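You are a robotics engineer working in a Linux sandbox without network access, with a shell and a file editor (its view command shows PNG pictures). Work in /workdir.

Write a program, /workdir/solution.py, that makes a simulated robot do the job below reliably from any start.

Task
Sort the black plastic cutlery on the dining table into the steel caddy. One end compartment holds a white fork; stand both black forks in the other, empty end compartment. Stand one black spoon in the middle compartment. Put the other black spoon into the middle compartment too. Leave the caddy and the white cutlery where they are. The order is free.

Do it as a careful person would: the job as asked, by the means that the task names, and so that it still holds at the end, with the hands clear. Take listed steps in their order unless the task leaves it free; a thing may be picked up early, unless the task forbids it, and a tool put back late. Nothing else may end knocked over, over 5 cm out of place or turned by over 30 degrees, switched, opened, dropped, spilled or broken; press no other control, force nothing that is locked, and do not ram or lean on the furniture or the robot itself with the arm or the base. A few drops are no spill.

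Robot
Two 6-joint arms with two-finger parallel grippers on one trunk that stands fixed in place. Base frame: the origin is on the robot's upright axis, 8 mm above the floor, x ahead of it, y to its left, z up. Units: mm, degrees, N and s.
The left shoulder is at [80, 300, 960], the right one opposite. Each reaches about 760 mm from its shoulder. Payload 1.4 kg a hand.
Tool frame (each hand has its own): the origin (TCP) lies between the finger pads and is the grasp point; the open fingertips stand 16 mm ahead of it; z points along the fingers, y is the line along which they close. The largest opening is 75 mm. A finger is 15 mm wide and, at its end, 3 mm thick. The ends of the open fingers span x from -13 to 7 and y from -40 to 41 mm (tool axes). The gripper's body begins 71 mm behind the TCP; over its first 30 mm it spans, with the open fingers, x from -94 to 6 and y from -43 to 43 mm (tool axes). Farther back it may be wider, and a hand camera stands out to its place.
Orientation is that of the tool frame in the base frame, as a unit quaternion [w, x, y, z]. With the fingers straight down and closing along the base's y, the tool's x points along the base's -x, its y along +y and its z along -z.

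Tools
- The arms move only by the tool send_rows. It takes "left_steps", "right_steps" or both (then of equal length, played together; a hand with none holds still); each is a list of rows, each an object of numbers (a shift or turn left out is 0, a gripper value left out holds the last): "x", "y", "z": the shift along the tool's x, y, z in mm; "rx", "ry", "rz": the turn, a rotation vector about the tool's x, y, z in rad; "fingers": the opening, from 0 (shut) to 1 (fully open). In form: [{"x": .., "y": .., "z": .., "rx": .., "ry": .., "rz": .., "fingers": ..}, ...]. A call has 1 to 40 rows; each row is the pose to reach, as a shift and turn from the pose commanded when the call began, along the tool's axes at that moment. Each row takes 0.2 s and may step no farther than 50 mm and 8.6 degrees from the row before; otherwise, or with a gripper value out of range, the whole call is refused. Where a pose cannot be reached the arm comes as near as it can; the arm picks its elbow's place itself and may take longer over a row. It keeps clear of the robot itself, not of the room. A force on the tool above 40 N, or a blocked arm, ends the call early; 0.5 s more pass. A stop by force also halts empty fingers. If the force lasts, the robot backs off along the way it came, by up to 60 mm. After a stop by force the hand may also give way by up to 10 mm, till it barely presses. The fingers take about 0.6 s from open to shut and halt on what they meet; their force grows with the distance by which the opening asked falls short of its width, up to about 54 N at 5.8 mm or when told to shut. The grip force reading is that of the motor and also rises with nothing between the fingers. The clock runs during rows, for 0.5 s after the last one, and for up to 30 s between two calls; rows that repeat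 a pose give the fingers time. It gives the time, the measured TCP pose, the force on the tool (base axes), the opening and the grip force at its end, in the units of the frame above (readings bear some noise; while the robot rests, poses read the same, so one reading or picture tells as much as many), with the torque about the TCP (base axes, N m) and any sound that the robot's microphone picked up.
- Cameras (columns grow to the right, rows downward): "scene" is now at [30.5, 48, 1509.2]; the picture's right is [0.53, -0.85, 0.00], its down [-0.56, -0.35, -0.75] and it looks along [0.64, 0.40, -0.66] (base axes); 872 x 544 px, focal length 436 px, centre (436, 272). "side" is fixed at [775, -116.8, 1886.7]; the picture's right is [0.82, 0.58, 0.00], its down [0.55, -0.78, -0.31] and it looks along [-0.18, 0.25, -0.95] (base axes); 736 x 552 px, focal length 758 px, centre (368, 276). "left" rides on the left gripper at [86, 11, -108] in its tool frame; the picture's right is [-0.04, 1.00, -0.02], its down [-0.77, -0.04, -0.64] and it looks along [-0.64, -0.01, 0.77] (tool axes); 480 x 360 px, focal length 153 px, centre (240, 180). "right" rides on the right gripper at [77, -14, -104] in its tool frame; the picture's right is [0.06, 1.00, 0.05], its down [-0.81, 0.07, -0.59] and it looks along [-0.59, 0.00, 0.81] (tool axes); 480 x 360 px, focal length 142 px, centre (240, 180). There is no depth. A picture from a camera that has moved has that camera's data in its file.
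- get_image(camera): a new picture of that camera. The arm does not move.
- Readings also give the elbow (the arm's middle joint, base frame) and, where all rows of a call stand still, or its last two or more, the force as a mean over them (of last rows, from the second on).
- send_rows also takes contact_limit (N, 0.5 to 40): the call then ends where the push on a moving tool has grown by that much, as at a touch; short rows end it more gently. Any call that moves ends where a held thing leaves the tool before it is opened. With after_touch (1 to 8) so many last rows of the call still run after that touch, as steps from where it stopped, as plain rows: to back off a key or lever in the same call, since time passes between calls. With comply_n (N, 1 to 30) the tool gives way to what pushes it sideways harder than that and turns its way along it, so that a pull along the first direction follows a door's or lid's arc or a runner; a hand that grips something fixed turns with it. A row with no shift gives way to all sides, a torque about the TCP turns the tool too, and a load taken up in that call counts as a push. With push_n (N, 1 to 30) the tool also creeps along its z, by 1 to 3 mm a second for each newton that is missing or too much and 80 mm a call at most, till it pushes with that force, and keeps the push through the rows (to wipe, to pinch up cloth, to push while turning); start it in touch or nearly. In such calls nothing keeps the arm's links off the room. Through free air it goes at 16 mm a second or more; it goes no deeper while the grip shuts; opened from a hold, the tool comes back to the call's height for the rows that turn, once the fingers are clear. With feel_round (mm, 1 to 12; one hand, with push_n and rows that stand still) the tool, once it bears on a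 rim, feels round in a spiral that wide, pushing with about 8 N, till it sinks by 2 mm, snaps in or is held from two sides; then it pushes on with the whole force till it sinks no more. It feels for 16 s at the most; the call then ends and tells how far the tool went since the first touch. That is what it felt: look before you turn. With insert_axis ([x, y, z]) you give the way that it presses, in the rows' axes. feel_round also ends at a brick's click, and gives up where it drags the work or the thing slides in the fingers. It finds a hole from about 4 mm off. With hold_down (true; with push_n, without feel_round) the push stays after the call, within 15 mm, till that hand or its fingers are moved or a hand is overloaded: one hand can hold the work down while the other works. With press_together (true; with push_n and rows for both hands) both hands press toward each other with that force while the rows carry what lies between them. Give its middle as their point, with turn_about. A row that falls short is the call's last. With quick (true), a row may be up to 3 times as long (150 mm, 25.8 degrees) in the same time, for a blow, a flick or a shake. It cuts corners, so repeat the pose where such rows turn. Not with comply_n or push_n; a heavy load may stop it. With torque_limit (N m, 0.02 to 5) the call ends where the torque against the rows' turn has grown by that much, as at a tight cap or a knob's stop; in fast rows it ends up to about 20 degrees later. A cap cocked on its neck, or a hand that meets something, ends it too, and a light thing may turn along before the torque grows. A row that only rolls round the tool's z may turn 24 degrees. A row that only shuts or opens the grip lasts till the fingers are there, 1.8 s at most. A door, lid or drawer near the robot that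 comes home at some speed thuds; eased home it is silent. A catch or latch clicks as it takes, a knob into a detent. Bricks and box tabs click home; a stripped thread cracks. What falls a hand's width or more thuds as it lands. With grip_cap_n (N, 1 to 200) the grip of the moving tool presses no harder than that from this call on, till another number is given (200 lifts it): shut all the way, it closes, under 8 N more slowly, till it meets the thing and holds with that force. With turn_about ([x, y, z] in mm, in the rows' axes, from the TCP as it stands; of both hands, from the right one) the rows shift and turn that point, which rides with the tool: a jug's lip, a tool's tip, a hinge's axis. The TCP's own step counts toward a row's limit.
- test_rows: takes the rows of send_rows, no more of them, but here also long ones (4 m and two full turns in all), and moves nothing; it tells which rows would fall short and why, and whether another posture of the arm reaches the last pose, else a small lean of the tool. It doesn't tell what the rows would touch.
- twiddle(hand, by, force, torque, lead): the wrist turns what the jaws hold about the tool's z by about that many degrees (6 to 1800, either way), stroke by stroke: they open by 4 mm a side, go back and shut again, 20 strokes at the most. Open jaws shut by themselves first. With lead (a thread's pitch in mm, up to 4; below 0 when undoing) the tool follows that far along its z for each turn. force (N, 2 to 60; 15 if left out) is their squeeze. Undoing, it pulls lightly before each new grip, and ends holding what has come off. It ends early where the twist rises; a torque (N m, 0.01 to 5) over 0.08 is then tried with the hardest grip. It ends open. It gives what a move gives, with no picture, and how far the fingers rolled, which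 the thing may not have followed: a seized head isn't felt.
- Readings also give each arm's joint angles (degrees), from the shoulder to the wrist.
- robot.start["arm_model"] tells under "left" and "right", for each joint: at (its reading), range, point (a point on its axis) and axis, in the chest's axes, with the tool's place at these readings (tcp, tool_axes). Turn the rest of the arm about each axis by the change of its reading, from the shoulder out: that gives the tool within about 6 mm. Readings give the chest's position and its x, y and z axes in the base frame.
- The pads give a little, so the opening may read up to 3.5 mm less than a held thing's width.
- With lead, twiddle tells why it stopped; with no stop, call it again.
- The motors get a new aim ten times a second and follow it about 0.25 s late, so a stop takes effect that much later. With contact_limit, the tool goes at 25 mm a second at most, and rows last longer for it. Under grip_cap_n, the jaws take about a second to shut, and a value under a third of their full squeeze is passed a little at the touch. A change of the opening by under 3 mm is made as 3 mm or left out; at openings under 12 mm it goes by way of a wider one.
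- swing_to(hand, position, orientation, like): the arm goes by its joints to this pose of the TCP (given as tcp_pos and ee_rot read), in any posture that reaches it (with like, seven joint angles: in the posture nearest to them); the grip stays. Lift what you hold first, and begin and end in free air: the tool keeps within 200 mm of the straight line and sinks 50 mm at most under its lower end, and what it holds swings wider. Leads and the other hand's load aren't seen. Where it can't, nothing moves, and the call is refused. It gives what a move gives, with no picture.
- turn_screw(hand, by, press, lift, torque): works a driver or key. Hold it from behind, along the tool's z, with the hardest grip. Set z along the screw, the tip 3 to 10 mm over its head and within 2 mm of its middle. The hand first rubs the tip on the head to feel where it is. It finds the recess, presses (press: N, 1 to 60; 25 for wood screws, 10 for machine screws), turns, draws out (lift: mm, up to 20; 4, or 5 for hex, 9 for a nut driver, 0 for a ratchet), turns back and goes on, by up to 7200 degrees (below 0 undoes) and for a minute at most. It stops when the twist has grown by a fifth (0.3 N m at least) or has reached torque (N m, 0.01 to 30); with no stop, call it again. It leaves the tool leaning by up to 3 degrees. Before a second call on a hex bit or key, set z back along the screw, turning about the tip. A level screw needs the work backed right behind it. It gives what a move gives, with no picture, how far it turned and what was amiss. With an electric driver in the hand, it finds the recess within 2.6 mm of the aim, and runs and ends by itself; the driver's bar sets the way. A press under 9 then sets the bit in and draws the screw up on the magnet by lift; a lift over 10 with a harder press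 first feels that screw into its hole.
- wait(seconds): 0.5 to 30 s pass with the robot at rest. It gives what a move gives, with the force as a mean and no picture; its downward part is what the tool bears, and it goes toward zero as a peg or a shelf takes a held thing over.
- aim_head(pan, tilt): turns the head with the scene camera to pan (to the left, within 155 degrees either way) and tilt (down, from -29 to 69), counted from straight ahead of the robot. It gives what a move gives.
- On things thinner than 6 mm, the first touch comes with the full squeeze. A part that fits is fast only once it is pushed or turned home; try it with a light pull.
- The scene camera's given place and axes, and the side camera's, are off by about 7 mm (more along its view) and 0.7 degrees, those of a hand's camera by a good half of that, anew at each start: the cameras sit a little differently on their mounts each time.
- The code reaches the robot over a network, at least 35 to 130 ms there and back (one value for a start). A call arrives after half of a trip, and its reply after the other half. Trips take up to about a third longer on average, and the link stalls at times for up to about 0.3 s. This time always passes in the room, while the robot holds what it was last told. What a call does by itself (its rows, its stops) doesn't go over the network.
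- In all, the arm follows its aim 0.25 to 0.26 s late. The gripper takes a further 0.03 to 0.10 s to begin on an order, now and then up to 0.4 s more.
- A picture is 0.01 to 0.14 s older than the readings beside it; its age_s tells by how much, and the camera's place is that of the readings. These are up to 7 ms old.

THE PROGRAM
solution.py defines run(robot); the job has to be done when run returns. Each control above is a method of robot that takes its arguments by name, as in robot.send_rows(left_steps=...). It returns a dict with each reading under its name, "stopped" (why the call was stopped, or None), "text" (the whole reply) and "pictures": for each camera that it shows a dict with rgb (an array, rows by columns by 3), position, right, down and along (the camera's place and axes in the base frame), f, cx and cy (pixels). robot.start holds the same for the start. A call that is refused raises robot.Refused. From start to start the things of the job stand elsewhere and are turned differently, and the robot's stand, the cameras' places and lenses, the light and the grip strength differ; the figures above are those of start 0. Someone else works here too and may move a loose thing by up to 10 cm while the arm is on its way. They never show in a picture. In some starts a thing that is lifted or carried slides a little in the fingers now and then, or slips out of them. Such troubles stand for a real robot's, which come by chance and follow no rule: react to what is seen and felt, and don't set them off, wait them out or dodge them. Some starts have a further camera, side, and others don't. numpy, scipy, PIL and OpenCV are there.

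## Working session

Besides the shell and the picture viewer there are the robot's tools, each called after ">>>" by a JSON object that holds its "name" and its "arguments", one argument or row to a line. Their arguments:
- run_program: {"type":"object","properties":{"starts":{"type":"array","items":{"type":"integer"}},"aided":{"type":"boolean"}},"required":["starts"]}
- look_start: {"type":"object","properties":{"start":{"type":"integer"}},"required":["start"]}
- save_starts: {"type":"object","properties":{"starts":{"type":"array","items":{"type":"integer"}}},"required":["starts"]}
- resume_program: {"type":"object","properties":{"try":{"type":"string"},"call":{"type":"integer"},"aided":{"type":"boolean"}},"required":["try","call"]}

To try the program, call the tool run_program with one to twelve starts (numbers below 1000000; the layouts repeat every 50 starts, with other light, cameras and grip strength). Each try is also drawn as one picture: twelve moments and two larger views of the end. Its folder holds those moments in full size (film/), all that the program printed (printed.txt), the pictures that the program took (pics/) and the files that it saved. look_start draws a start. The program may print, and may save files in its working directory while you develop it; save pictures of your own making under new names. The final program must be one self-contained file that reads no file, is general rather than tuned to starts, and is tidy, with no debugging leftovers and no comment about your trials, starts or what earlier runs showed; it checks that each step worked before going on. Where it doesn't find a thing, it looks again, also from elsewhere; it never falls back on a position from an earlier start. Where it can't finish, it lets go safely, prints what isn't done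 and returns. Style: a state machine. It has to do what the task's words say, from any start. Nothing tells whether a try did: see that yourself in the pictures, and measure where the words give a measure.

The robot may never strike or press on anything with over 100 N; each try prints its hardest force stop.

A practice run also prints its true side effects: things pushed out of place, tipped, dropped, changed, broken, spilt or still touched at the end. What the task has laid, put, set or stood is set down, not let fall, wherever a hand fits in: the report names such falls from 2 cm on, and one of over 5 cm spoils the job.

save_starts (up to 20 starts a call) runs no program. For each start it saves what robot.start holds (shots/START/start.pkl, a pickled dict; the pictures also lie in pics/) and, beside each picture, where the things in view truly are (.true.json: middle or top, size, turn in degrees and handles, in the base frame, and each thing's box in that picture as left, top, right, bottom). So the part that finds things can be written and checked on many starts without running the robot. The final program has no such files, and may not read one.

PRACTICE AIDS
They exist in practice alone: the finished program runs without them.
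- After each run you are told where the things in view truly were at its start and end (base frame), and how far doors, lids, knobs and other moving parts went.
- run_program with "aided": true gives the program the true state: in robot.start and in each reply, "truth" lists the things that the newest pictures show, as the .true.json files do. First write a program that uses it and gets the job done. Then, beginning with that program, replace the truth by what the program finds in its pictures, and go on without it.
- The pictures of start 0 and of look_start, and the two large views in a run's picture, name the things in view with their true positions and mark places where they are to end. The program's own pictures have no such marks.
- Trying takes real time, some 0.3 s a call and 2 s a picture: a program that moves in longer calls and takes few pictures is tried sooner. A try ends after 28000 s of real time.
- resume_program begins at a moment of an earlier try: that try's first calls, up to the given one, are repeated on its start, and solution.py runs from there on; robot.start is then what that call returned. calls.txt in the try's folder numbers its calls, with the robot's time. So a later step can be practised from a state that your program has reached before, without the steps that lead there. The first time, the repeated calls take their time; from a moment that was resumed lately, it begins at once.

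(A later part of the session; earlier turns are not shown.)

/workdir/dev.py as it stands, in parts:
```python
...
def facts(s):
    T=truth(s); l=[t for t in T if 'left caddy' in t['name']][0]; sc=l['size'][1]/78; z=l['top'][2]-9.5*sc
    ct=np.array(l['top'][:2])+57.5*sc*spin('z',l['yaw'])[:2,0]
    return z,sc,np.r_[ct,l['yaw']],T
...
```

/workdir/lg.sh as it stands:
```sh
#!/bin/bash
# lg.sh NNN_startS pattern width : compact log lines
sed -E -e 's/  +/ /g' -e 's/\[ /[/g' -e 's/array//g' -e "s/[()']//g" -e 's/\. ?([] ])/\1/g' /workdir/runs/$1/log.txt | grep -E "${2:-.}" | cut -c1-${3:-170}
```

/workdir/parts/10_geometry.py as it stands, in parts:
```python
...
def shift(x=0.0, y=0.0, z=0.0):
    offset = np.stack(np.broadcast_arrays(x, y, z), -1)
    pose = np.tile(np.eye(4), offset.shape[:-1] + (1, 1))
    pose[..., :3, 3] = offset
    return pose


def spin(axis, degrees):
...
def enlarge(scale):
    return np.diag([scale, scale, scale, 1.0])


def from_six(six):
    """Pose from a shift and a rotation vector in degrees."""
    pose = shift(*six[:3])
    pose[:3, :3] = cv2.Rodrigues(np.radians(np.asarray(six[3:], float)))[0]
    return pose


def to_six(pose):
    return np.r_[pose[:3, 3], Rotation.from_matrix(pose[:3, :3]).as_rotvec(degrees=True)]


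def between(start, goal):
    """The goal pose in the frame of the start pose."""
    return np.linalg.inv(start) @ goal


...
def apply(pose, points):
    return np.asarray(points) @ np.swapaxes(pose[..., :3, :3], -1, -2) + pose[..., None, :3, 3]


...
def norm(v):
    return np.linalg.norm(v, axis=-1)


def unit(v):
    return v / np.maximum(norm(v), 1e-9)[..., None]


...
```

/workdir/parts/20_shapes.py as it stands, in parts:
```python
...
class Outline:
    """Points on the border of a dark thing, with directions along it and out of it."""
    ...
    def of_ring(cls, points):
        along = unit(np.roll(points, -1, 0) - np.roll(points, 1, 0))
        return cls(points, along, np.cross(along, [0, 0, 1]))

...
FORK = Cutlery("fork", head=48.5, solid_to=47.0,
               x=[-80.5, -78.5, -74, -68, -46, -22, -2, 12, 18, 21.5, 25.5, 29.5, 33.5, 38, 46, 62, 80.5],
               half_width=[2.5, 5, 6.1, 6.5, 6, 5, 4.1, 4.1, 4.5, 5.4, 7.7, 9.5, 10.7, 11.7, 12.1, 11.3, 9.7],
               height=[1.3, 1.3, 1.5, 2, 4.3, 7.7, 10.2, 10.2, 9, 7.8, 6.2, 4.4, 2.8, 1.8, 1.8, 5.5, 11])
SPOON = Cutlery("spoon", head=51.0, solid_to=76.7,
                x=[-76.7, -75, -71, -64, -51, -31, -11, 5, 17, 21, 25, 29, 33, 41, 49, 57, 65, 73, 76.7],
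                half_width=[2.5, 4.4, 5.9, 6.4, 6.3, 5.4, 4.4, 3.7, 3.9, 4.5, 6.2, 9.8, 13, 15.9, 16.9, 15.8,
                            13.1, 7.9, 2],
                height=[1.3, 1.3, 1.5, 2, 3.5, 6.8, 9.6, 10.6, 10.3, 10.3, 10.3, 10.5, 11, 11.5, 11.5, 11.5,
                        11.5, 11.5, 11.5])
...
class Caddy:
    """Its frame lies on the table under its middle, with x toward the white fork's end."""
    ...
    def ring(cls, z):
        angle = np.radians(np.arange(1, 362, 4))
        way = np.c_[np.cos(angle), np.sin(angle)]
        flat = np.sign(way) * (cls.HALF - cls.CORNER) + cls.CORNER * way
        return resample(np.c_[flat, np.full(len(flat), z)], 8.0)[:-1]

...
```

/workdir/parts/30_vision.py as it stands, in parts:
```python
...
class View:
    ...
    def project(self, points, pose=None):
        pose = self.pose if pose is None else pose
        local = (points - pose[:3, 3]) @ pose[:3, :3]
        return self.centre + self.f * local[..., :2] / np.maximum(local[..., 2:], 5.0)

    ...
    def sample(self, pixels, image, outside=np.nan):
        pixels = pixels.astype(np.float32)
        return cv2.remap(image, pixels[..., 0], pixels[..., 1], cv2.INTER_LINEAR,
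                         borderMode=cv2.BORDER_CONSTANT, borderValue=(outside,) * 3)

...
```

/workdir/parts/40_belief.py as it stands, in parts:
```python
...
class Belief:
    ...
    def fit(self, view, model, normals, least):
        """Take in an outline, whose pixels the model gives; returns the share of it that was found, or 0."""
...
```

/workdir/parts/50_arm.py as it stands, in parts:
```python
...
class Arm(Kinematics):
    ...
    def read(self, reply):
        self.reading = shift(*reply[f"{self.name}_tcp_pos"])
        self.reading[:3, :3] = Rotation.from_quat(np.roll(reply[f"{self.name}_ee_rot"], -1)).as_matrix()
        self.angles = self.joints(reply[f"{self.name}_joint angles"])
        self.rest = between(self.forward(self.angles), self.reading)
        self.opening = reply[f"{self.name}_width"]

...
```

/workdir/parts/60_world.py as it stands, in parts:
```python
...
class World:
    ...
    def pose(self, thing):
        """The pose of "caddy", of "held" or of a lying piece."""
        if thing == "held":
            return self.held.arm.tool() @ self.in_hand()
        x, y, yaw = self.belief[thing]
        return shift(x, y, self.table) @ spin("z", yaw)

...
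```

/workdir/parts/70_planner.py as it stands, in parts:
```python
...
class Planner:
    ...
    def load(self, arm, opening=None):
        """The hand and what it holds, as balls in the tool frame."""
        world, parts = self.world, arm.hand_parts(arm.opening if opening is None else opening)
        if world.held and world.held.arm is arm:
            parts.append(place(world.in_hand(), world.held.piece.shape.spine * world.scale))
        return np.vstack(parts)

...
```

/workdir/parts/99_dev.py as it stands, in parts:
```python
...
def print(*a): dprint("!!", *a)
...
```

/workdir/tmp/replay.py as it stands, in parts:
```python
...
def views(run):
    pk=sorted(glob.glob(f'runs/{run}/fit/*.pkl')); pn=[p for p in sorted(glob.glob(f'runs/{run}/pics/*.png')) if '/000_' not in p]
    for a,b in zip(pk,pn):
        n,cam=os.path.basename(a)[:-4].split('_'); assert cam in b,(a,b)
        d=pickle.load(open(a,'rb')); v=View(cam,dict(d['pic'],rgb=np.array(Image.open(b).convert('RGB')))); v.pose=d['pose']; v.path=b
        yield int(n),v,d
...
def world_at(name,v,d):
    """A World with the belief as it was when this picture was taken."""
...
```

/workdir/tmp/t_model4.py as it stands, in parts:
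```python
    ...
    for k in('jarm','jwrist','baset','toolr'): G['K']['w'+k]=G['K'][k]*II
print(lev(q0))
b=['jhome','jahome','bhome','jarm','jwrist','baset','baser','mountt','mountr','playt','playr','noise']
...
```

```bash
cd /workdir && python3 - <<'E'
s=open('tmp/t_model4.py').read()
s=s[:s.index("print(lev(q0))")]
s+='''
    def simple(x):
        r=np.radians(x['q']); p=r[1:4].sum(); J=x['J']; return np.c_[J[:,3]*np.sin(p),J[:,4]*np.cos(p)*np.sin(r[4]),J[:,1]*np.sin(r[1]),J[:,2]*np.sin(r[1]+r[2]-.24)]
    F['s']=np.vstack([simple(x) for x in o]); F['s2']=F['s'][:,:2]; F['s3']=F['s'][:,:3]
b=['jhome0','jhome1','jhome2','jahome','baset0','baset1','baset2','baser','mountt','mountr','playt','playr','noise']
for m in(['s2'],['s3'],['s'],['s2','by'],['s3','by'],['s3','by','baset'],['s3','jahome'],['s3','by']): print(m); r=fit(b,m)
s=dict(zip(b,np.exp(r.x))); np.set_printoptions(precision=1)
for G in groups:
    if G['name'] in('026_start10l','021_start10l','015_start0l'):
        res=(sum(s[k]**2*G['K'][k] for k in b[-3:])@G['a']).reshape(-1,6); print(G['name'])
        for x,e in list(zip(G['o'],res))[:14]: print(x['n'],x['state'][:5],e,np.sqrt(np.diag(x['C'])),x['q'].round(),np.round(x['got'],1))
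'''
open('tmp/t_model5.py','w').write(s)
E
time python3 tmp/t_model5.py; bash lg.sh 026_start10 '==|ok|FAIL|!!' 150 | head -50
```

```text
['s2']
925.7 {'jhome0': 2.02, 'jhome1': 0.99, 'jhome2': 2.47, 'jahome': 0.33, 'baset0': 0.6, 'baset1': 3.2, 'baset2': 0.66, 'baser': 0.4, 'mountt': 2.76, 'mountr': 0.33, 'playt': 1.33, 'playr': 0.25, 'noise': 0.97} [0.91 0.79] [0.06 0.1 ]
['s3']
900.4 {'jhome0': 2.01, 'jhome1': 0.99, 'jhome2': 2.48, 'jahome': 0.3, 'baset0': 0.64, 'baset1': 3.09, 'baset2': 1.5, 'baser': 0.45, 'mountt': 2.77, 'mountr': 0.31, 'playt': 1.23, 'playr': 0.25, 'noise': 0.97} [1.04 0.82 0.42] [0.06 0.1  0.06]
['s']
900.1 {'jhome0': 2.0, 'jhome1': 0.99, 'jhome2': 2.47, 'jahome': 0.32, 'baset0': 0.46, 'baset1': 3.02, 'baset2': 1.42, 'baser': 0.45, 'mountt': 2.78, 'mountr': 0.31, 'playt': 1.23, 'playr': 0.25, 'noise': 0.97} [ 1.05  0.82  0.42 -0.05] [0.06 0.1  0.06 0.05]
['s2', 'by']
914.3 {'jhome0': 2.03, 'jhome1': 0.97, 'jhome2': 2.46, 'jahome': 0.32, 'baset0': 1.3, 'baset1': 3.3, 'baset2': 0.01, 'baser': 0.31, 'mountt': 2.77, 'mountr': 0.33, 'playt': 1.33, 'playr': 0.24, 'noise': 0.97} [ 0.98  0.89 -0.38] [0.06 0.1  0.07]
['s3', 'by']
868.5 {'jhome0': 2.05, 'jhome1': 0.94, 'jhome2': 2.47, 'jahome': 0.24, 'baset0': 1.64, 'baset1': 3.29, 'baset2': 1.09, 'baser': 0.23, 'mountt': 2.81, 'mountr': 0.31, 'playt': 1.21, 'playr': 0.25, 'noise': 0.97} [ 1.17  0.95  0.56 -0.69] [0.06 0.1  0.06 0.07]
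['s3', 'by', 'baset']
866.1 {'jhome0': 2.06, 'jhome1': 0.93, 'jhome2': 2.48, 'jahome': 0.24, 'baset0': 1.58, 'baset1': 3.28, 'baset2': 1.09, 'baser': 0.22, 'mountt': 2.81, 'mountr': 0.31, 'playt': 1.22, 'playr': 0.25, 'noise': 0.98} [ 1.15  0.97  0.55 -0.75 -0.84 -0.17 -0.35] [0.07 0.1  0.06 0.08 0.38 0.66 0.52]
['s3', 'jahome']
893.7 {'jhome0': 2.04, 'jhome1': 0.99, 'jhome2': 2.48, 'jahome': 0.26, 'baset0': 0.65, 'baset1': 2.75, 'baset2': 2.63, 'baser': 0.41, 'mountt': 2.79, 'mountr': 0.32, 'playt': 1.19, 'playr': 0.24, 'noise': 0.99} [ 1.08  0.81  0.63 -0.01 -0.65  0.55] [0.07 0.1  0.08 0.08 0.16 0.16]
['s3', 'by']
868.5 {'jhome0': 2.05, 'jhome1': 0.94, 'jhome2': 2.47, 'jahome': 0.24, 'baset0': 1.64, 'baset1': 3.29, 'baset2': 1.09, 'baser': 0.23, 'mountt': 2.81, 'mountr': 0.31, 'playt': 1.21, 'playr': 0.25, 'noise': 0.97} [ 1.17  0.95  0.56 -0.69] [0.06 0.1  0.06 0.07]
015_start0l
5 calib [ 1.6 -0.5 -2.7 -0.2 -0.5  0.4] [2.4 1.1 2.2 0.3 0.5 0.4] [-12.  54.  38.  40.  19.  17.] [0.9]
7 calib [ 0.4 -1.2 -3.2 -0.1 -0.4  0.2] [2.2 1.1 1.9 0.3 0.5 0.4] [-13.  50.  45.  39.  19.  19.] [0.9]
28 carry [-0.2 -0.7 -2.9 -0.1 -0.4  0.2] [2.3 1.2 2.  0.4 0.5 0.4] [-13.  48.  49.  39.  19.  20.] [0.9]
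50 appro [-3.7 -8.3 -2.6 -2.8  3.2 -0.7] [3.  1.4 5.5 0.3 0.7 0.4] [ -4.  53.  55.  18. -15. -11.] [0.8]
101 carry [-0.1 -0.9 -3.1 -0.1 -0.3  0.2] [2.6 1.2 2.1 0.4 0.5 0.5] [-13.  47.  51.  37.  19.  20.] [0.8]
123 appro [ 0.2 -0.8  0.5 -0.1 -0.  -0.1] [1.1 1.1 1.  0.3 0.2 0.2] [-10.  46.  60.  45.  -2. -93.] [0.8 0.8]
125 appro [ 0.1  0.8 -0.2  0.2  0.1  0.1] [1.  0.9 0.7 0.2 0.3 0.2] [-11.  62.  42.  59.  -3. -94.] [0.8 0.7]
127 appro [-0.1  1.4 -0.8  0.2  0.1  0.2] [0.9 0.8 0.7 0.2 0.2 0.2] [-11.  63.  46.  53.  -3. -94.] [0.8 0.8]
160 appro [-0.8 -1.8 -2.  -0.1  0.2  0.3] [1.9 1.9 1.2 0.4 0.4 0.3] [  1.  43.  63.  63.  16. -86.] [0.8 0.8]
199 appro [ 0.5 -0.   0.1 -0.4 -0.1 -0.5] [1.4 1.2 1.4 0.3 0.3 0.3] [-28.  59.  39.  36.  -6.  11.] [0.8 0.8]
234 appro [ 2.3  3.1  0.6  0.3 -0.4 -0.2] [1.2 1.8 1.2 0.4 0.2 0.2] [-22.  47.  54.  72. -11.  71.] [0.7 0.8]
256 appro [-0.4  1.3 -1.   0.5 -0.3 -0.1] [1.6 2.  1.6 0.4 0.3 0.3] [-13.  51.  47.  54. -23. -33.] [0.9 0.8]
258 appro [-4.9  4.1  0.5  0.9  0.5  1.6] [1.4 1.6 1.7 0.4 0.4 0.5] [-13.  51.  60.  40. -23. -33.] [0.7 0.8]
021_start10l
5 calib [-5.6 -5.6 -0.3 -0.8  0.9  0.5] [1.3 1.2 1.1 0.3 0.2 0.1] [-35.  42.  53.  65.   6.  16.] [0.9 0.9 0.9]
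7 calib [ 4.1  2.9  2.5  0.6 -1.   0.2] [2.4 1.3 2.2 0.3 0.5 0.3] [-20.   2. 125.   4. -19. -18.] [0.9]
14 calib [ 3.2  4.1  1.9  0.9 -0.1 -0.4] [1.1 1.2 0.9 0.3 0.2 0.1] [-33.  44.  51.  62.   6.  16.] [0.9 0.8 0.9]
16 calib [ 3.5  2.7  2.3  0.5 -1.   0.2] [2.3 1.2 2.1 0.3 0.5 0.3] [-20.   3. 124.   4. -20. -18.] [0.9]
026_start10l
5 calib [-6.  -5.4  0.5 -0.7  0.9  0.7] [1.3 1.2 1.1 0.3 0.2 0.1] [-35.  42.  52.  66.   6.  16.] [0.9 0.9 0.9]
7 calib [ 3.7  2.8  1.3  0.5 -1.   0.4] [2.3 1.2 2.2 0.3 0.5 0.3] [-20.   2. 125.   4. -19. -19.] [0.9]
9 calib [ 3.3  4.6  2.5  1.1 -0.1 -0.3] [1.3 1.2 1.  0.3 0.3 0.1] [-31.  28.  82.  38.  10.  16.] [0.9 0.7 0.9]
11 appro [ 3.3  1.2  1.2  0.3 -0.8 -0.3] [2.6 2.9 1.9 0.6 0.5 0.3] [ 10.  16. 120.  51.  18. -57.] [0.8 0.9 0.8]
25 appro [ 1.6  1.6  0.9  0.3 -0.   0.2] [1.8 1.2 1.1 0.2 0.3 0.2] [  6.  -4. 138.  33.  11. -63.] [0.9 0.7 0.9]
27 appro [ 2.1 -1.2  0.4 -0.2 -0.2 -0.6] [1.5 2.1 1.2 0.6 0.4 0.3] [  8.   7. 147.  14.  11. -61.] [0.8 0.8]
29 appro [-0.6 -0.2 -1.8 -0.2  0.3 -0.6] [1.3 1.5 1.9 0.4 0.5 0.3] [  9.  18. 149.   1.  11. -60.] [0.8 0.7]
== raise_arms t=0
== survey t=10.8
 3 scene caddy: ok n75 0.93 sur 0 [565.3 84.1 6.2] z 756.1 s 0.982
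 3 scene fork0: ok n74 0.96 sur 0 [373.3 31.2 -12.7] z 756.3 s 0.984 ERR [-7.7 -9.8 33.2] -0.7 0.0
 3 scene spoon0: ok n78 0.82 sur 0 [369.7 32.2 -12.8] z 756.3 s 0.984 ERR [-11.3 -8.8 33.2] -0.8 0.0
 3 scene forkv0: ok n74 0.95 sur 0 [372.7 30.8 -13] z 756.1 s 0.983 ERR [-8.3 -10.2 33] -1.0 0.0
 3 scene spoonv0: ok n78 0.78 sur 0 [370.7 32.7 -11.5] z 756.2 s 0.983 ERR [-10.3 -8.3 33.1] 0.5 0.0
 3 scene fork1: ok n74 0.84 sur 0 [401.9 141.5 -99.1] z 756.2 s 0.983 ERR [-10.1 -19.5 33.1] -1.1 0.0
 3 scene spoon1: ok n78 0.95 sur 0 [402.1 143.1 -99.2] z 756.4 s 0.984 ERR [-9.9 -17.9 33.3] -1.2 0.0
 3 scene forkv1: ok n74 0.75 sur 1 [403.7 140.2 -97.9] z 756.1 s 0.982 ERR [-8.3 -20.8 33] 0.1 0.0
 3 scene spoonv1: ok n78 0.87 sur 2 [404.3 144.1 -95.5] z 756.4 s 0.982 ERR [-7.7 -16.9 33.2] 2.5 0.0
 3 scene fork2: ok n74 0.84 sur 0 [286.9 203.3 67.8] z 757.1 s 0.983 ERR [-1.1 -15.7 34] -0.2 0.0
 3 scene spoon2: ok n78 0.96 sur 0 [285.7 200.2 67.5] z 756.1 s 0.983 ERR [-2.3 -18.8 33] -0.5 0.0
 3 scene forkv2: ok n74 0.79 sur 1 [287.9 203.2 66.7] z 756.5 s 0.983 ERR [-0.1 -15.8 33.4] -1.3 0.0
 3 scene spoonv2: ok n78 0.92 sur 1 [287.7 202.2 65.5] z 756.7 s 0.984 ERR [-0.3 -16.8 33.6] -2.5 0.0
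 3 scene fork3: ok n74 0.96 sur 0 [338.5 -69.8 -135.6] z 756.2 s 0.984 ERR [-8.5 -2.8 33.1] -0.6 0.0
 3 scene spoon3: ok n78 0.80 sur 0 [339.7 -69.1 -136.3] z 756.2 s 0.983 ERR [-7.3 -2.1 33.1] -1.3 0.0
 3 scene forkv3: ok n74 0.76 sur 0 [338.7 -69.1 -137] z 756.1 s 0.983 ERR [-8.3 -2.1 33] -2.0 0.0
 3 scene spoonv3: ok n78 0.79 sur 1 [341 -70.4 -132.4] z 756.5 s 0.983 ERR [-6 -3.4 33.4] 2.6 0.0
== choose t=10.8
== calibrate t=10.8
 5 left fingers: ok n50 0.94 sur 4 [3 -0.5 6.2 0.2 0 -0.2]
 5 left caddy: ok n73 0.90 sur 3 [577.7 90.3 6.3] z 732.0 s 1.013 ERR [-7.3 -7.7 6.8] 0.3 0.0
 5 left fork0: ok n54 0.91 sur 0 [380.1 36.4 -12.6] z 732.8 s 1.010 ERR [-0.9 -4.6 9.9] -0.6 0.0
 5 left fork3: ok n74 0.87 sur 3 [346.8 -69.8 -135.4] z 731.5 s 1.013 ERR [-0.2 -2.8 8.6] -0.4 0.0
 7 left fingers: ok n50 0.95 sur 0 [3 -0.4 6.4 0.3 -0 -0.3]
 7 left caddy: FAIL n91 0.41 sur 10 [578.2 88.8 6.1] z 731.6 s 1.013 ERR [-6.8 -9.2 6.4] 0.1 0.0
 9 left fingers: ok n50 0.93 sur 0 [3 -0.2 6.3 0.3 -0.1 -0.3]
 9 left caddy: ok n74 0.85 sur 2 [580 88.7 6.1] z 730.7 s 1.017 ERR [-5 -9.3 5.7] 0.1 0.0
 9 left fork0: ok n32 0.75 sur 1 [380.9 34.7 -12.7] z 730.5 s 1.017 ERR [-0.1 -6.3 7.6] -0.7 0.0
 9 left fork3: ok n74 0.82 sur 1 [348.3 -70.9 -135.3] z 729.7 s 1.017 ERR [1.3 -3.9 6.8] -0.3 0.0
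== choose t=32.7
== approach t=32.7
 11 left fingers: ok n50 0.97 sur 0 [3.2 -0.2 6.3 0.4 -0.1 -0.3]
 11 left fork2: FAIL n74 0.40 sur 20 [291.5 208.2 67.6] z 729.9 s 1.017 ERR [3.5 -10.8 7] -0.4 0.0
 11 left spoon2: FAIL n78 0.61 sur 33 [291.5 208.2 67.6] z 729.9 s 1.017 ERR [3.5 -10.8 7] -0.4 0.0
!! approach: the piece is not where it was
== recover t=39.5
== retire t=39.5
== survey t=49.7
 16 scene caddy: ok n75 0.91 sur 0 [580.4 88.2 6.2] z 730.3 s 1.016
 16 scene fork0: ok n74 0.96 sur 0 [382.5 33.8 -12.6] z 730.2 s 1.017 ERR [1.5 -7.2 7.3] -0.6 0.0
 16 scene spoon0: ok n78 0.82 sur 0 [378.8 34.6 -12.7] z 730.2 s 1.017 ERR [-2.2 -6.4 7.3] -0.7 0.0
 16 scene forkv0: ok n74 0.95 sur 0 [381.8 33.7 -12.9] z 730.2 s 1.016 ERR [0.8 -7.3 7.3] -0.9 0.0
 16 scene spoonv0: ok n78 0.78 sur 0 [380.1 35 -11.3] z 730.2 s 1.017 ERR [-0.9 -6 7.3] 0.7 0.0
 16 scene fork1: ok n74 0.84 sur 0 [411.8 147.4 -98.9] z 730.2 s 1.016 ERR [-0.2 -13.6 7.3] -0.9 0.0
 16 scene spoon1: ok n78 0.95 sur 0 [412 149.6 -99.1] z 730.2 s 1.017 ERR [-0 -11.4 7.3] -1.1 0.0
 16 scene forkv1: ok n74 0.75 sur 1 [413.8 145.9 -97.7] z 730.3 s 1.016 ERR [1.8 -15.1 7.4] 0.3 0.0
 16 scene spoonv1: ok n78 0.87 sur 2 [414.3 150.1 -95.3] z 730.3 s 1.016 ERR [2.3 -10.9 7.4] 2.7 0.0
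 16 scene fork2: ok n74 0.83 sur 0 [293.1 211.8 67.9] z 730.3 s 1.017 ERR [5.1 -7.2 7.4] -0.1 0.0
real	0m21.906s
user	0m21.067s
sys	0m0.292s
```

```bash
cd /workdir && cat > tmp/t_move.py <<'E'
import sys; sys.path[:0]=['.','tmp']
from replay import *
for name in sys.argv[1:]:
    print(name)
    for n,v,d in views(name):
        if v.name=='scene' or n>60: continue
        w=world_at(name,v,d); a=w.arms[v.name]
        print(n,to_six(between(a.reading@a.camera,v.given)),d['pic'].get('age_s'),a.angles,to_six(a.rest),d['read']['chest position'])
E
python3 tmp/t_move.py 021_start10 026_start10 015_start0; bash lg.sh 021_start10 '==|tool' | head -24; head -12 runs/021_start10/calls.txt | cut -c1-200
```

```text
021_start10
5 [-0.  -0.4 -0.   0.   0.1  0. ] 0.025 [-34.7  41.8  53.   65.3   5.7  15.7] [-0.7  0.1 -0.4  0.  -0.  -0. ] [-0.1, 0.2, 959.9]
7 [-0.  -0.5 -0.4 -0.   0.1  0. ] 0.036 [-20.1   1.8 125.1   4.4 -19.2 -18.4] [ 0.2 -0.7  0.2  0.1  0.1  0. ] [-0.1, 0.2, 959.9]
14 [ 0.2 -0.3 -0.3  0.1 -0.  -0.1] 0.019 [-32.9  44.2  51.3  62.1   6.4  15.5] [-0.4  0.2  0.3 -0.1 -0.  -0. ] [-0.1, 0.2, 959.9]
16 [ 0.2 -0.2 -0.3  0.1  0.  -0. ] 0.05 [-20.4   2.8 124.5   4.1 -19.6 -18.5] [-0.1 -0.   0.4 -0.1 -0.  -0.1] [-0.1, 0.2, 959.9]
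23 [-0.1 -0.2  0.2  0.  -0.1  0.2] 0.04 [-32.7  44.1  51.8  61.5   6.5  15.4] [-0.3 -0.1  0.1 -0.   0.  -0. ] [-0.1, 0.2, 959.9]
25 [-0.  -0.2 -0.1  0.1  0.1  0. ] 0.034 [-20.2   2.5 124.5   4.4 -19.5 -18.4] [-0.3 -0.4 -0.2  0.1 -0.   0. ] [-0.1, 0.2, 959.9]
32 [-0.3  0.1 -0.1  0.   0.1  0.1] 0.046 [-32.8  44.7  50.8  62.    6.4  15.2] [-0.5 -0.4  0.   0.1 -0.  -0. ] [-0.1, 0.2, 959.9]
34 [-0.  -0.4  0.3 -0.   0.1 -0. ] 0.021 [-20.2   2.6 124.7   4.3 -19.5 -18.6] [ 0.1 -0.4 -0.1  0.1  0.   0.1] [-0.1, 0.2, 959.9]
41 [0.1 0.1 0.3 0.1 0.  0.1] 0.037 [-32.8  45.   50.9  61.9   6.6  15.4] [-0.1 -0.1 -0.1 -0.  -0.1 -0. ] [-0.1, 0.2, 959.9]
43 [ 0.  -0.4  0.1 -0.   0.1  0. ] 0.028 [-20.5   2.6 124.9   4.1 -19.5 -18.7] [-0.2 -0.1  0.1  0.   0.   0. ] [-0.1, 0.2, 959.9]
50 [ 0.4 -0.4 -0.1  0.1  0.1 -0.1] 0.031 [-32.8  44.4  51.6  61.7   6.7  15.5] [-0.6 -0.2 -0.2 -0.1 -0.   0. ] [-0.1, 0.2, 959.9]
52 [ 0.4 -0.   0.3  0.1  0.1 -0. ] 0.04 [-20.3   2.5 125.    4.1 -19.6 -18.7] [-0.5 -0.5 -0.  -0.  -0.1  0. ] [-0.1, 0.2, 959.9]
59 [-0.3 -0.  -0.   0.1  0.1  0. ] 0.04 [-32.8  44.2  52.8  60.8   6.7  15.3] [-0.5  0.2 -0.  -0.  -0.1  0.1] [-0.1, 0.2, 959.9]
026_start10
5 [-0.3  0.1  0.2  0.1  0.1  0.1] 0.024 [-34.8  42.2  52.4  65.7   5.5  15.6] [-0.5  0.4 -0.   0.1 -0.1 -0.1] [-0.1, 0.2, 959.9]
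7 [ 0.3 -0.2 -0.3  0.1  0.1 -0. ] 0.032 [-20.    1.7 125.4   4.  -19.3 -18.6] [-0.1 -0.3  0.1 -0.  -0.1 -0.1] [-0.1, 0.2, 959.9]
9 [-0.3 -0.2  0.1  0.1  0.2  0. ] 0.02 [-30.6  28.   81.8  38.1  10.3  15.7] [-0.7 -0.3 -0.6  0.1 -0.   0.1] [-0.1, 0.2, 959.9]
11 [ 0.7 -0.6  0.   0.   0.1 -0.1] 0.048 [ 10.2  16.4 120.5  51.4  17.6 -56.7] [-0.1 -0.2 -0.1  0.   0.  -0.1] [-0.1, 0.2, 959.9]
18 [ 0.3 -0.1 -0.4  0.  -0.1 -0.1] 0.031 [  9.9  15.7 120.1  51.7  17.5 -56.7] [ 0.  -0.1  0.3 -0.1 -0.  -0. ] [-0.1, 0.2, 959.9]
25 [-0.1 -0.5 -0.  -0.   0.1 -0. ] 0.03 [  5.9  -4.5 137.7  32.9  10.9 -63. ] [ 0.   0.4  0.1  0.   0.1 -0.1] [-0.1, 0.2, 959.9]
27 [ 0.3  0.1 -0.3  0.1  0.  -0. ] 0.024 [  8.1   6.6 146.6  13.9  10.8 -61.4] [ 0.3 -0.5  0.   0.1 -0.1  0. ] [-0.1, 0.2, 959.9]
29 [ 0.6 -0.3 -0.1  0.2  0.1  0.1] 0.036 [  9.3  17.8 149.2   1.1  10.8 -60.1] [ 0.4 -0.2 -0.   0.   0.  -0. ] [-0.1, 0.2, 959.9]
40 [-0.3 -0.1 -0.4  0.1  0.1 -0.1] 0.047 [ 10.    2.7 145.8  21.8  11.  -59.1] [-0.  -0.1  0.3  0.  -0.   0. ] [-0.1, 0.2, 959.9]
015_start0
5 [-0.1 -0.1  0.1  0.   0.   0.1] 0.033 [-12.   54.3  37.7  40.1  19.1  17. ] [-0.  -0.6  0.2  0.2  0.   0.1] [-0.0, 0.1, 959.9]
7 [ 0.3 -0.2  0.3  0.1 -0.1  0. ] 0.019 [-12.9  50.3  45.1  38.9  18.8  19.4] [-0.4 -0.6  0.1  0.1 -0.   0. ] [-0.0, 0.1, 959.9]
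9 [ 0.1 -0.2  0.1  0.1 -0.1 -0.1] 0.05 [ 21.5  46.7  57.3  67.7  10.9 -77. ] [ 0.2 -0.  -0.  -0.  -0.   0.1] [-0.0, 0.1, 959.9]
11 [ 0.5 -0.7 -0.1  0.1 -0.2  0.1] 0.046 [ 21.4  58.6  47.9  75.4   9.5 -77.2] [-0.3 -0.  -0.1  0.  -0.1 -0.1] [-0.0, 0.1, 959.9]
13 [ 0.5 -0.2  0.4  0.1 -0.1  0. ] 0.029 [ 21.4  60.2  51.   70.7   9.5 -77.2] [-0.3  0.2 -0.1  0.  -0.1 -0.1] [-0.0, 0.1, 959.9]
26 [ 0.3 -0.1  0.5  0.1 -0.1 -0. ] 0.044 [ 21.8  53.6  52.2  73.6  10.6 -76.9] [ 0.2  0.2 -0.  -0.  -0.   0. ] [-0.0, 0.1, 959.9]
28 [ 0.3 -0.2  0.5  0.1 -0.2  0. ] 0.045 [-12.8  47.8  48.9  38.7  18.8  20.1] [-0.3 -0.6 -0.3 -0.  -0.1  0. ] [-0.0, 0.1, 959.9]
31 [ 0.7 -0.8  0.   0.  -0.2 -0.1] 0.037 [-7.8 54.  45.4 -6.6  1.5  0.9] [-0.6  0.  -0.  -0.2 -0.   0. ] [-0.0, 0.1, 959.9]
50 [ 0.3 -0.3  0.  -0.  -0.1 -0. ] 0.02 [ -3.6  53.2  54.9  17.7 -14.6 -10.8] [ 0.4 -0.3  0.3 -0.   0.1  0.1] [-0.0, 0.1, 959.9]
52 [ 0.2 -0.3  0.3 -0.  -0.   0. ] 0.029 [ -3.8  61.4  49.9  20.4 -14.9 -11.3] [ 0.5 -0.1  0.  -0.   0.1  0. ] [-0.0, 0.1, 959.9]
54 [ 0.6 -0.5  0.   0.  -0.1 -0.1] 0.052 [ -3.8  69.7  39.9  27.8 -15.3 -11.8] [ 0.2 -0.1 -0.1 -0.1  0.   0.1] [-0.0, 0.1, 959.9]
== raise_arms t=0
 1 l n23 tool [347.6 301.5 758.7] lag [5.2 1.3 -5.2] 0.7 w 74.9 
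 2 r n23 tool [345.6 -301 760.1] lag [3.2 -1.2 -3.8] 1.0 w 74.9 
== survey t=10.5
== choose t=10.5
== calibrate t=10.5
 4 l n23 tool [458.2 18.7 199.7] lag [-0.2 1.5 2.8] 0.8 w 74.9 
 6 l n10 tool [450.9 197.4 193.3] lag [-1.1 -1 -2.9] 1.2 w 74.9 
== recover t=26.5
== retire t=26.5
 8 l n1 tool [447.7 198.2 191.7] lag [-3.3 0.7 -7.9] 0.9 w 74.9 
 9 l n3 tool [448.9 198.2 216.5] lag [-1.7 0.2 -7.9] 0.6 w 74.9 
 10 l n3 tool [448.8 199.1 262.3] lag [-1 0.2 -6.9] 0.8 w 74.9 
 11 l n19 tool [359.1 297.8 782.4] lag [3.7 0.2 -2.2] 1.0 w 74.9 
== survey t=34.8
== choose t=34.8
== calibrate t=34.8
 13 l n23 tool [473.6 20 203.8] lag [0.3 1.3 4.9] 0.8 w 74.9 
 15 l n10 tool [453.9 196.4 193.3] lag [1.7 -2.6 -3.3] 1.0 w 74.9 
== recover t=50.5
== retire t=50.5
 17 l n1 tool [452.4 196.8 193] lag [-1.6 0.3 -6.5] 0.8 w 74.9 
 18 l n3 tool [452.7 196.8 217.2] lag [-0.9 -0.2 -7.2] 0.8 w 74.9 
 19 l n3 tool [452.5 197.3 262.1] lag [-0.3 -0.7 -7] 0.8 w 74.9 
1 5.3 s send_rows
2 10.5 s send_rows
3 10.7 s get_image
4 23.0 s send_rows
5 23.1 s get_image
6 26.5 s send_rows
7 26.6 s get_image
8 27.8 s send_rows
9 29.0 s send_rows
10 30.3 s send_rows
11 34.8 s send_rows
12 35.0 s get_image
```

```bash
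cd /workdir && python3 - <<'E'
s=open('tmp/t_model5.py').read()
s=s[:s.index("for m in(['s2']")]
s+='''
r=fit(b,['s3','by']); s=dict(zip(b,np.exp(r.x))); np.set_printoptions(precision=1)
for G in groups:
    W=np.linalg.inv(sum(s[k]**2*G['K'][k] for k in b))
    for i,x in enumerate(G['o']):
        k=slice(6*i,6*i+6); e=np.linalg.solve(W[k,k],G['a'][k]); chi=e@W[k,k]@e
        if chi>20:
            J=x['J']; dq=np.linalg.solve(J.T@W[k,k]@J+np.eye(6),J.T@W[k,k]@e); e2=e-J@dq
            print(G['name'],x['n'],x['state'][:5],round(chi),e,x['q'].round(),np.round(x['got'],1),'dq',dq,round(e2@W[k,k]@e2))
'''
open('tmp/t_model6.py','w').write(s)
E
python3 tmp/t_model6.py; python3 - <<'E'
import sys; sys.path[:0]=['/workdir']
import cv2,glob,numpy as np
f=[f'/workdir/runs/021_start10/fit/{n:03d}_left.jpg' for n in (5,14,7,16)]
im=[cv2.resize(cv2.imread(x),(720,540)) for x in f]
cv2.imwrite('/workdir/tmp/m.png',np.vstack([np.hstack(im[:2]),np.hstack(im[2:])]))
E
```

```text
868.5 {'jhome0': 2.05, 'jhome1': 0.94, 'jhome2': 2.47, 'jahome': 0.24, 'baset0': 1.64, 'baset1': 3.29, 'baset2': 1.09, 'baser': 0.23, 'mountt': 2.81, 'mountr': 0.31, 'playt': 1.21, 'playr': 0.25, 'noise': 0.97} [ 1.17  0.95  0.56 -0.69] [0.06 0.1  0.06 0.07]
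014_start20l 11 appro 23 [-3.6 -2.3  2.  -1.   1.2  0.3] [-19.  48.  64.  71.  -8.  67.] [1.  0.8 0.9] dq [-0.1 -0.4  0.8 -1.1  0.3 -0.4] 4
014_start3r 13 appro 54 [ 4.1  0.6  3.2 -1.  -0.6  0.1] [ -8.  66.  37.  80. -11.  73.] [0.9 0.7] dq [-0.3  0.2 -0.4 -0.5  0.3  0. ] 1
014_start3r 178 appro 29 [ 4.   1.7  4.2 -0.1  0.4  1. ] [ -0.  58.  36.  57.  -8. 112.] [0.9 0.7] dq [-0.4  0.4 -0.3 -0.8  0.2  0.2] 0
015_start0l 50 appro 106 [-2.8 -7.7 -0.6 -3.1  3.3 -0.9] [ -4.  53.  55.  18. -15. -11.] [0.8] dq [ 0.3  0.9 -0.5 -2.6 -1.1 -0.9] 8
015_start0l 258 appro 39 [-5.   4.6  2.   0.9  0.7  1.8] [-13.  51.  60.  40. -23. -33.] [0.7 0.8] dq [-0.2  1.1 -1.7  1.  -0.8  0.2] 16
015_start2r 157 calib 32 [ 2.6 -0.5  2.3  0.1  0.2 -0.1] [ 31.  31.  59.  42. -20. -16.] [0.8] dq [ 0.4  0.1 -0.   0.   0.1 -0. ] 0
015_start3r 13 appro 25 [ 2.9 -0.9  2.8 -1.1 -0.5  0.1] [ -8.  64.  39.  78. -11.  73.] [0.9 0.8] dq [-0.1  0.2 -0.2 -0.4  0.5  0.2] 0
015_start3r 66 appro 26 [ 1.9  3.6  4.6  0.2 -0.3  0.3] [ 5. 59. 40. 65. -2. 84.] [1.  0.7] dq [-0.5  0.2 -0.2 -0.3 -0.2 -0.1] 0
021_start10l 5 calib 48 [-9.3 -9.5 -0.1 -1.2  1.3  0.8] [-35.  42.  53.  65.   6.  16.] [0.9 0.9 0.9] dq [-0.8 -0.4  1.5 -1.3 -1.3 -1. ] 20
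021_start10l 14 calib 23 [ 4.9  5.6  3.6  1.  -0.1 -0.6] [-33.  44.  51.  62.   6.  16.] [0.9 0.8 0.9] dq [ 0.5  0.7 -1.2  0.6  0.5  0.2] 11
026_start10l 5 calib 55 [-10.4  -9.7   0.5  -1.2   1.5   1. ] [-35.  42.  52.  66.   6.  16.] [0.9 0.9 0.9] dq [-1.  -0.3  1.4 -1.4 -1.5 -1. ] 21
026_start10l 9 calib 27 [ 5.2  6.1  4.7  1.4 -0.2 -0.5] [-31.  28.  82.  38.  10.  16.] [0.9 0.7 0.9] dq [ 0.5  1.  -1.6  1.1  0.4  0.2] 10
```

View /workdir/tmp/m.png

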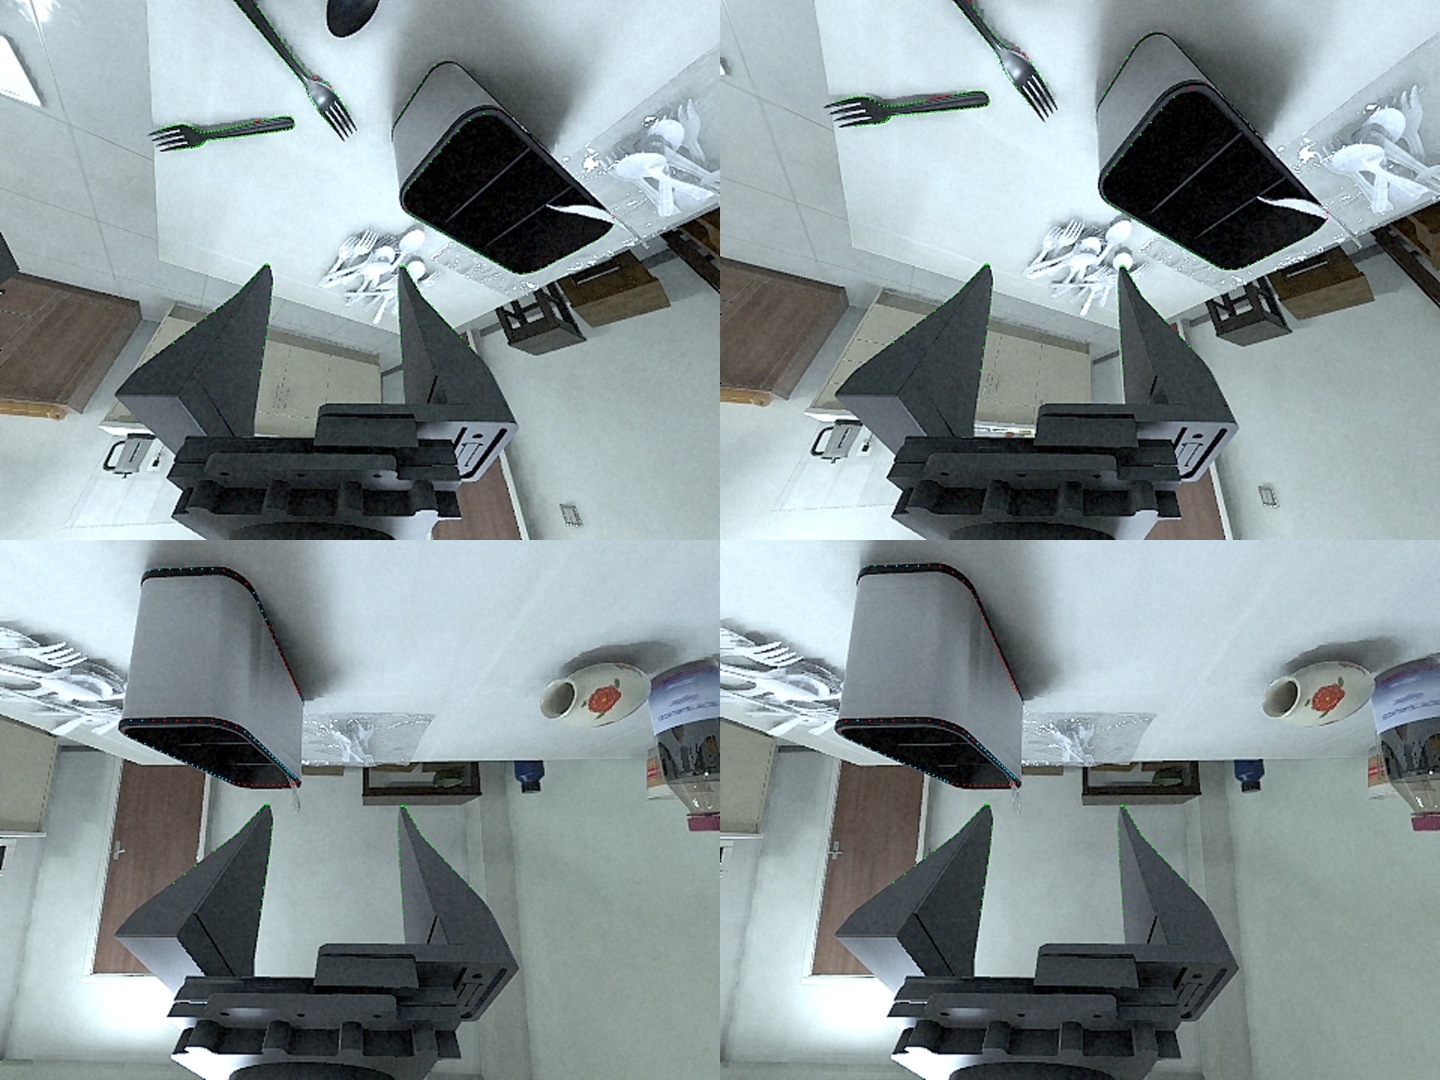

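```bash
cd /workdir && python3 - <<'E'
import cv2,glob,numpy as np
f=[f'/workdir/runs/021_start10/fit/{n:03d}_left.jpg' for n in (5,14)]
im=[cv2.resize(cv2.imread(x)[30:380,480:840],None,fx=2,fy=2) for x in f]
cv2.imwrite('/workdir/tmp/m.png',np.hstack(im))
E
```

```text
(no output)
```

View /workdir/tmp/m.png

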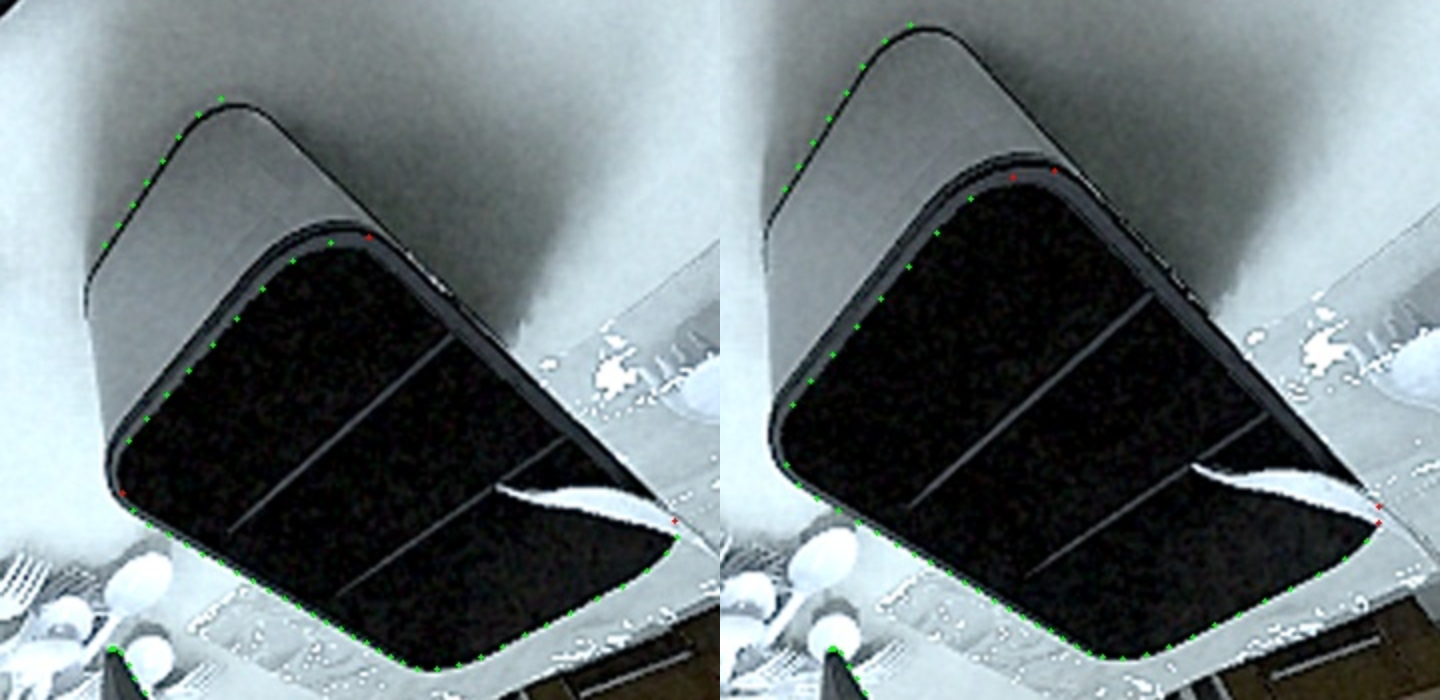

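```bash
cd /workdir && cat > tmp/t_gray.py <<'E'
import sys; sys.path[:0]=['.','tmp']
from replay import *
np.set_printoptions(precision=2)
for f in sorted(glob.glob('tmp/cam/*.pkl')):
    O={x['n']:x for x in pickle.load(open(f,'rb'))}; name=os.path.basename(f)[:-4]; z,sc,c,T=facts(int(name.split('start')[1])); out=[]
    for n,v,d in views(name):
        if n>13: break
        if n not in O: continue
        v.pose=v.given@from_six(O[n]['y']); p=np.percentile(v.gray,90); g=lambda P,q=50:np.nanpercentile(v.sample(v.project(P)[None],v.gray),q)/p
        if O[n]['state']=='calibrate' and n<8:
            F=shift(*c[:2],z)@spin('z',c[2])@enlarge(sc); o=Outline.of_ring(Caddy.ring(122)); o=o[np.sum(o.out*unit(between(F,v.pose)[:3,3]-o.points),-1)>.2]
            out.append(np.array([g(apply(F,o.points-12*o.out)),g(apply(F,o.points-2.5*o.out)),g(apply(F,o.points-[0,0,18]),20),g(apply(F,o.points-[0,0,18]),80)]))
        elif n==11:
            t=min([t for t in d['truth'] if 'plastic' in t['name']],key=lambda t:norm(v.pose[:3,3]+190*v.pose[:3,2]-t['centre'])); F=shift(*t['centre'][:2],z)@spin('z',t['yaw'])@enlarge(sc)
            o=(FORK if 'fork' in t['name'] else SPOON).outline
            out.append(np.r_[g(apply(F,o.points-2.5*o.out),[20,80]),g(apply(F,o.points+3*o.out),[10,30,80])])
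    print(name.ljust(12),*out)
E
python3 tmp/t_gray.py
```

```text
014_start1   [0.01 0.15 0.39 0.63] [0.01 0.1  0.47 0.54] [0.05 0.12 0.17 0.5  0.84]
014_start16  [0.   0.07 0.54 0.65] [0.02 0.15 0.48 0.68] [0.08 0.43 0.74 0.8  0.88]
014_start20  [0.01 0.11 0.47 0.57] [0.01 0.12 0.46 0.57] [0.08 0.13 0.43 0.64 0.82]
014_start24  [0.01 0.14 0.44 0.62] [0.01 0.12 0.51 0.69]
014_start26  [0.02 0.2  0.57 0.74] [0.02 0.2  0.59 0.75]
014_start3   [0.01 0.12 0.68 0.83] [0.02 0.23 0.64 0.75] [0.14 0.33 0.16 0.35 0.97]
015_start0   [0.01 0.08 0.44 0.49] [0.01 0.09 0.41 0.48] [0.08 0.49 0.54 0.69 0.86]
015_start2   [0.02 0.13 0.51 0.6 ] [0.02 0.14 0.5  0.59] [0.1  0.41 0.28 0.35 0.86]
015_start20  [0.01 0.11 0.48 0.58] [0.02 0.12 0.46 0.57] [0.08 0.12 0.41 0.6  0.8 ]
015_start3   [0.01 0.12 0.68 0.83] [0.02 0.19 0.64 0.75] [0.14 0.36 0.16 0.36 0.98]
015_start5   [0.03 0.12 0.52 0.59] [0.03 0.14 0.53 0.62] [0.1  0.68 0.06 0.14 0.76]
015_start8   [0.01 0.15 0.45 0.52] [0.02 0.15 0.42 0.49] [0.06 0.36 0.09 0.47 0.76]
021_start10  [0.   0.   0.37 0.52] [0.02 0.14 0.49 0.55]
021_start11  [0.01 0.21 0.34 0.65] [0.01 0.1  0.53 0.59] [0.04 0.1  0.21 0.29 0.55]
021_start12  [0.01 0.2  0.33 0.6 ] [0.01 0.12 0.49 0.61] [0.09 0.16 0.27 0.59 0.87]
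021_start14  [0.01 0.15 0.37 0.51] [0.01 0.11 0.4  0.5 ] [0.09 0.22 0.29 0.46 0.94]
021_start20  [0.01 0.1  0.47 0.57] [0.02 0.09 0.46 0.57] [0.08 0.11 0.4  0.6  0.8 ]
021_start5   [0.03 0.12 0.52 0.59] [0.02 0.13 0.51 0.6 ] [0.11 0.22 0.38 0.46 0.89]
021_start8   [0.01 0.16 0.45 0.52] [0.03 0.14 0.37 0.46] [0.08 0.31 0.13 0.27 0.93]
021_start9   [0.01 0.19 0.4  0.61] [0.03 0.14 0.41 0.6 ] [0.19 0.83 0.2  0.52 0.92]
026_start10  [0.   0.01 0.36 0.51] [0.02 0.14 0.49 0.53] [0.11 0.28 0.36 0.52 0.84]
026_start17  [0.01 0.18 0.3  0.72] [0.04 0.14 0.62 0.66] [0.06 0.16 0.34 0.58 0.91]
026_start19  [0.01 0.2  0.29 0.7 ] [0.02 0.1  0.51 0.55] [0.1  0.15 0.19 0.58 0.88]
026_start22  [0.   0.21 0.56 0.6 ] [0.01 0.15 0.56 0.64]
```

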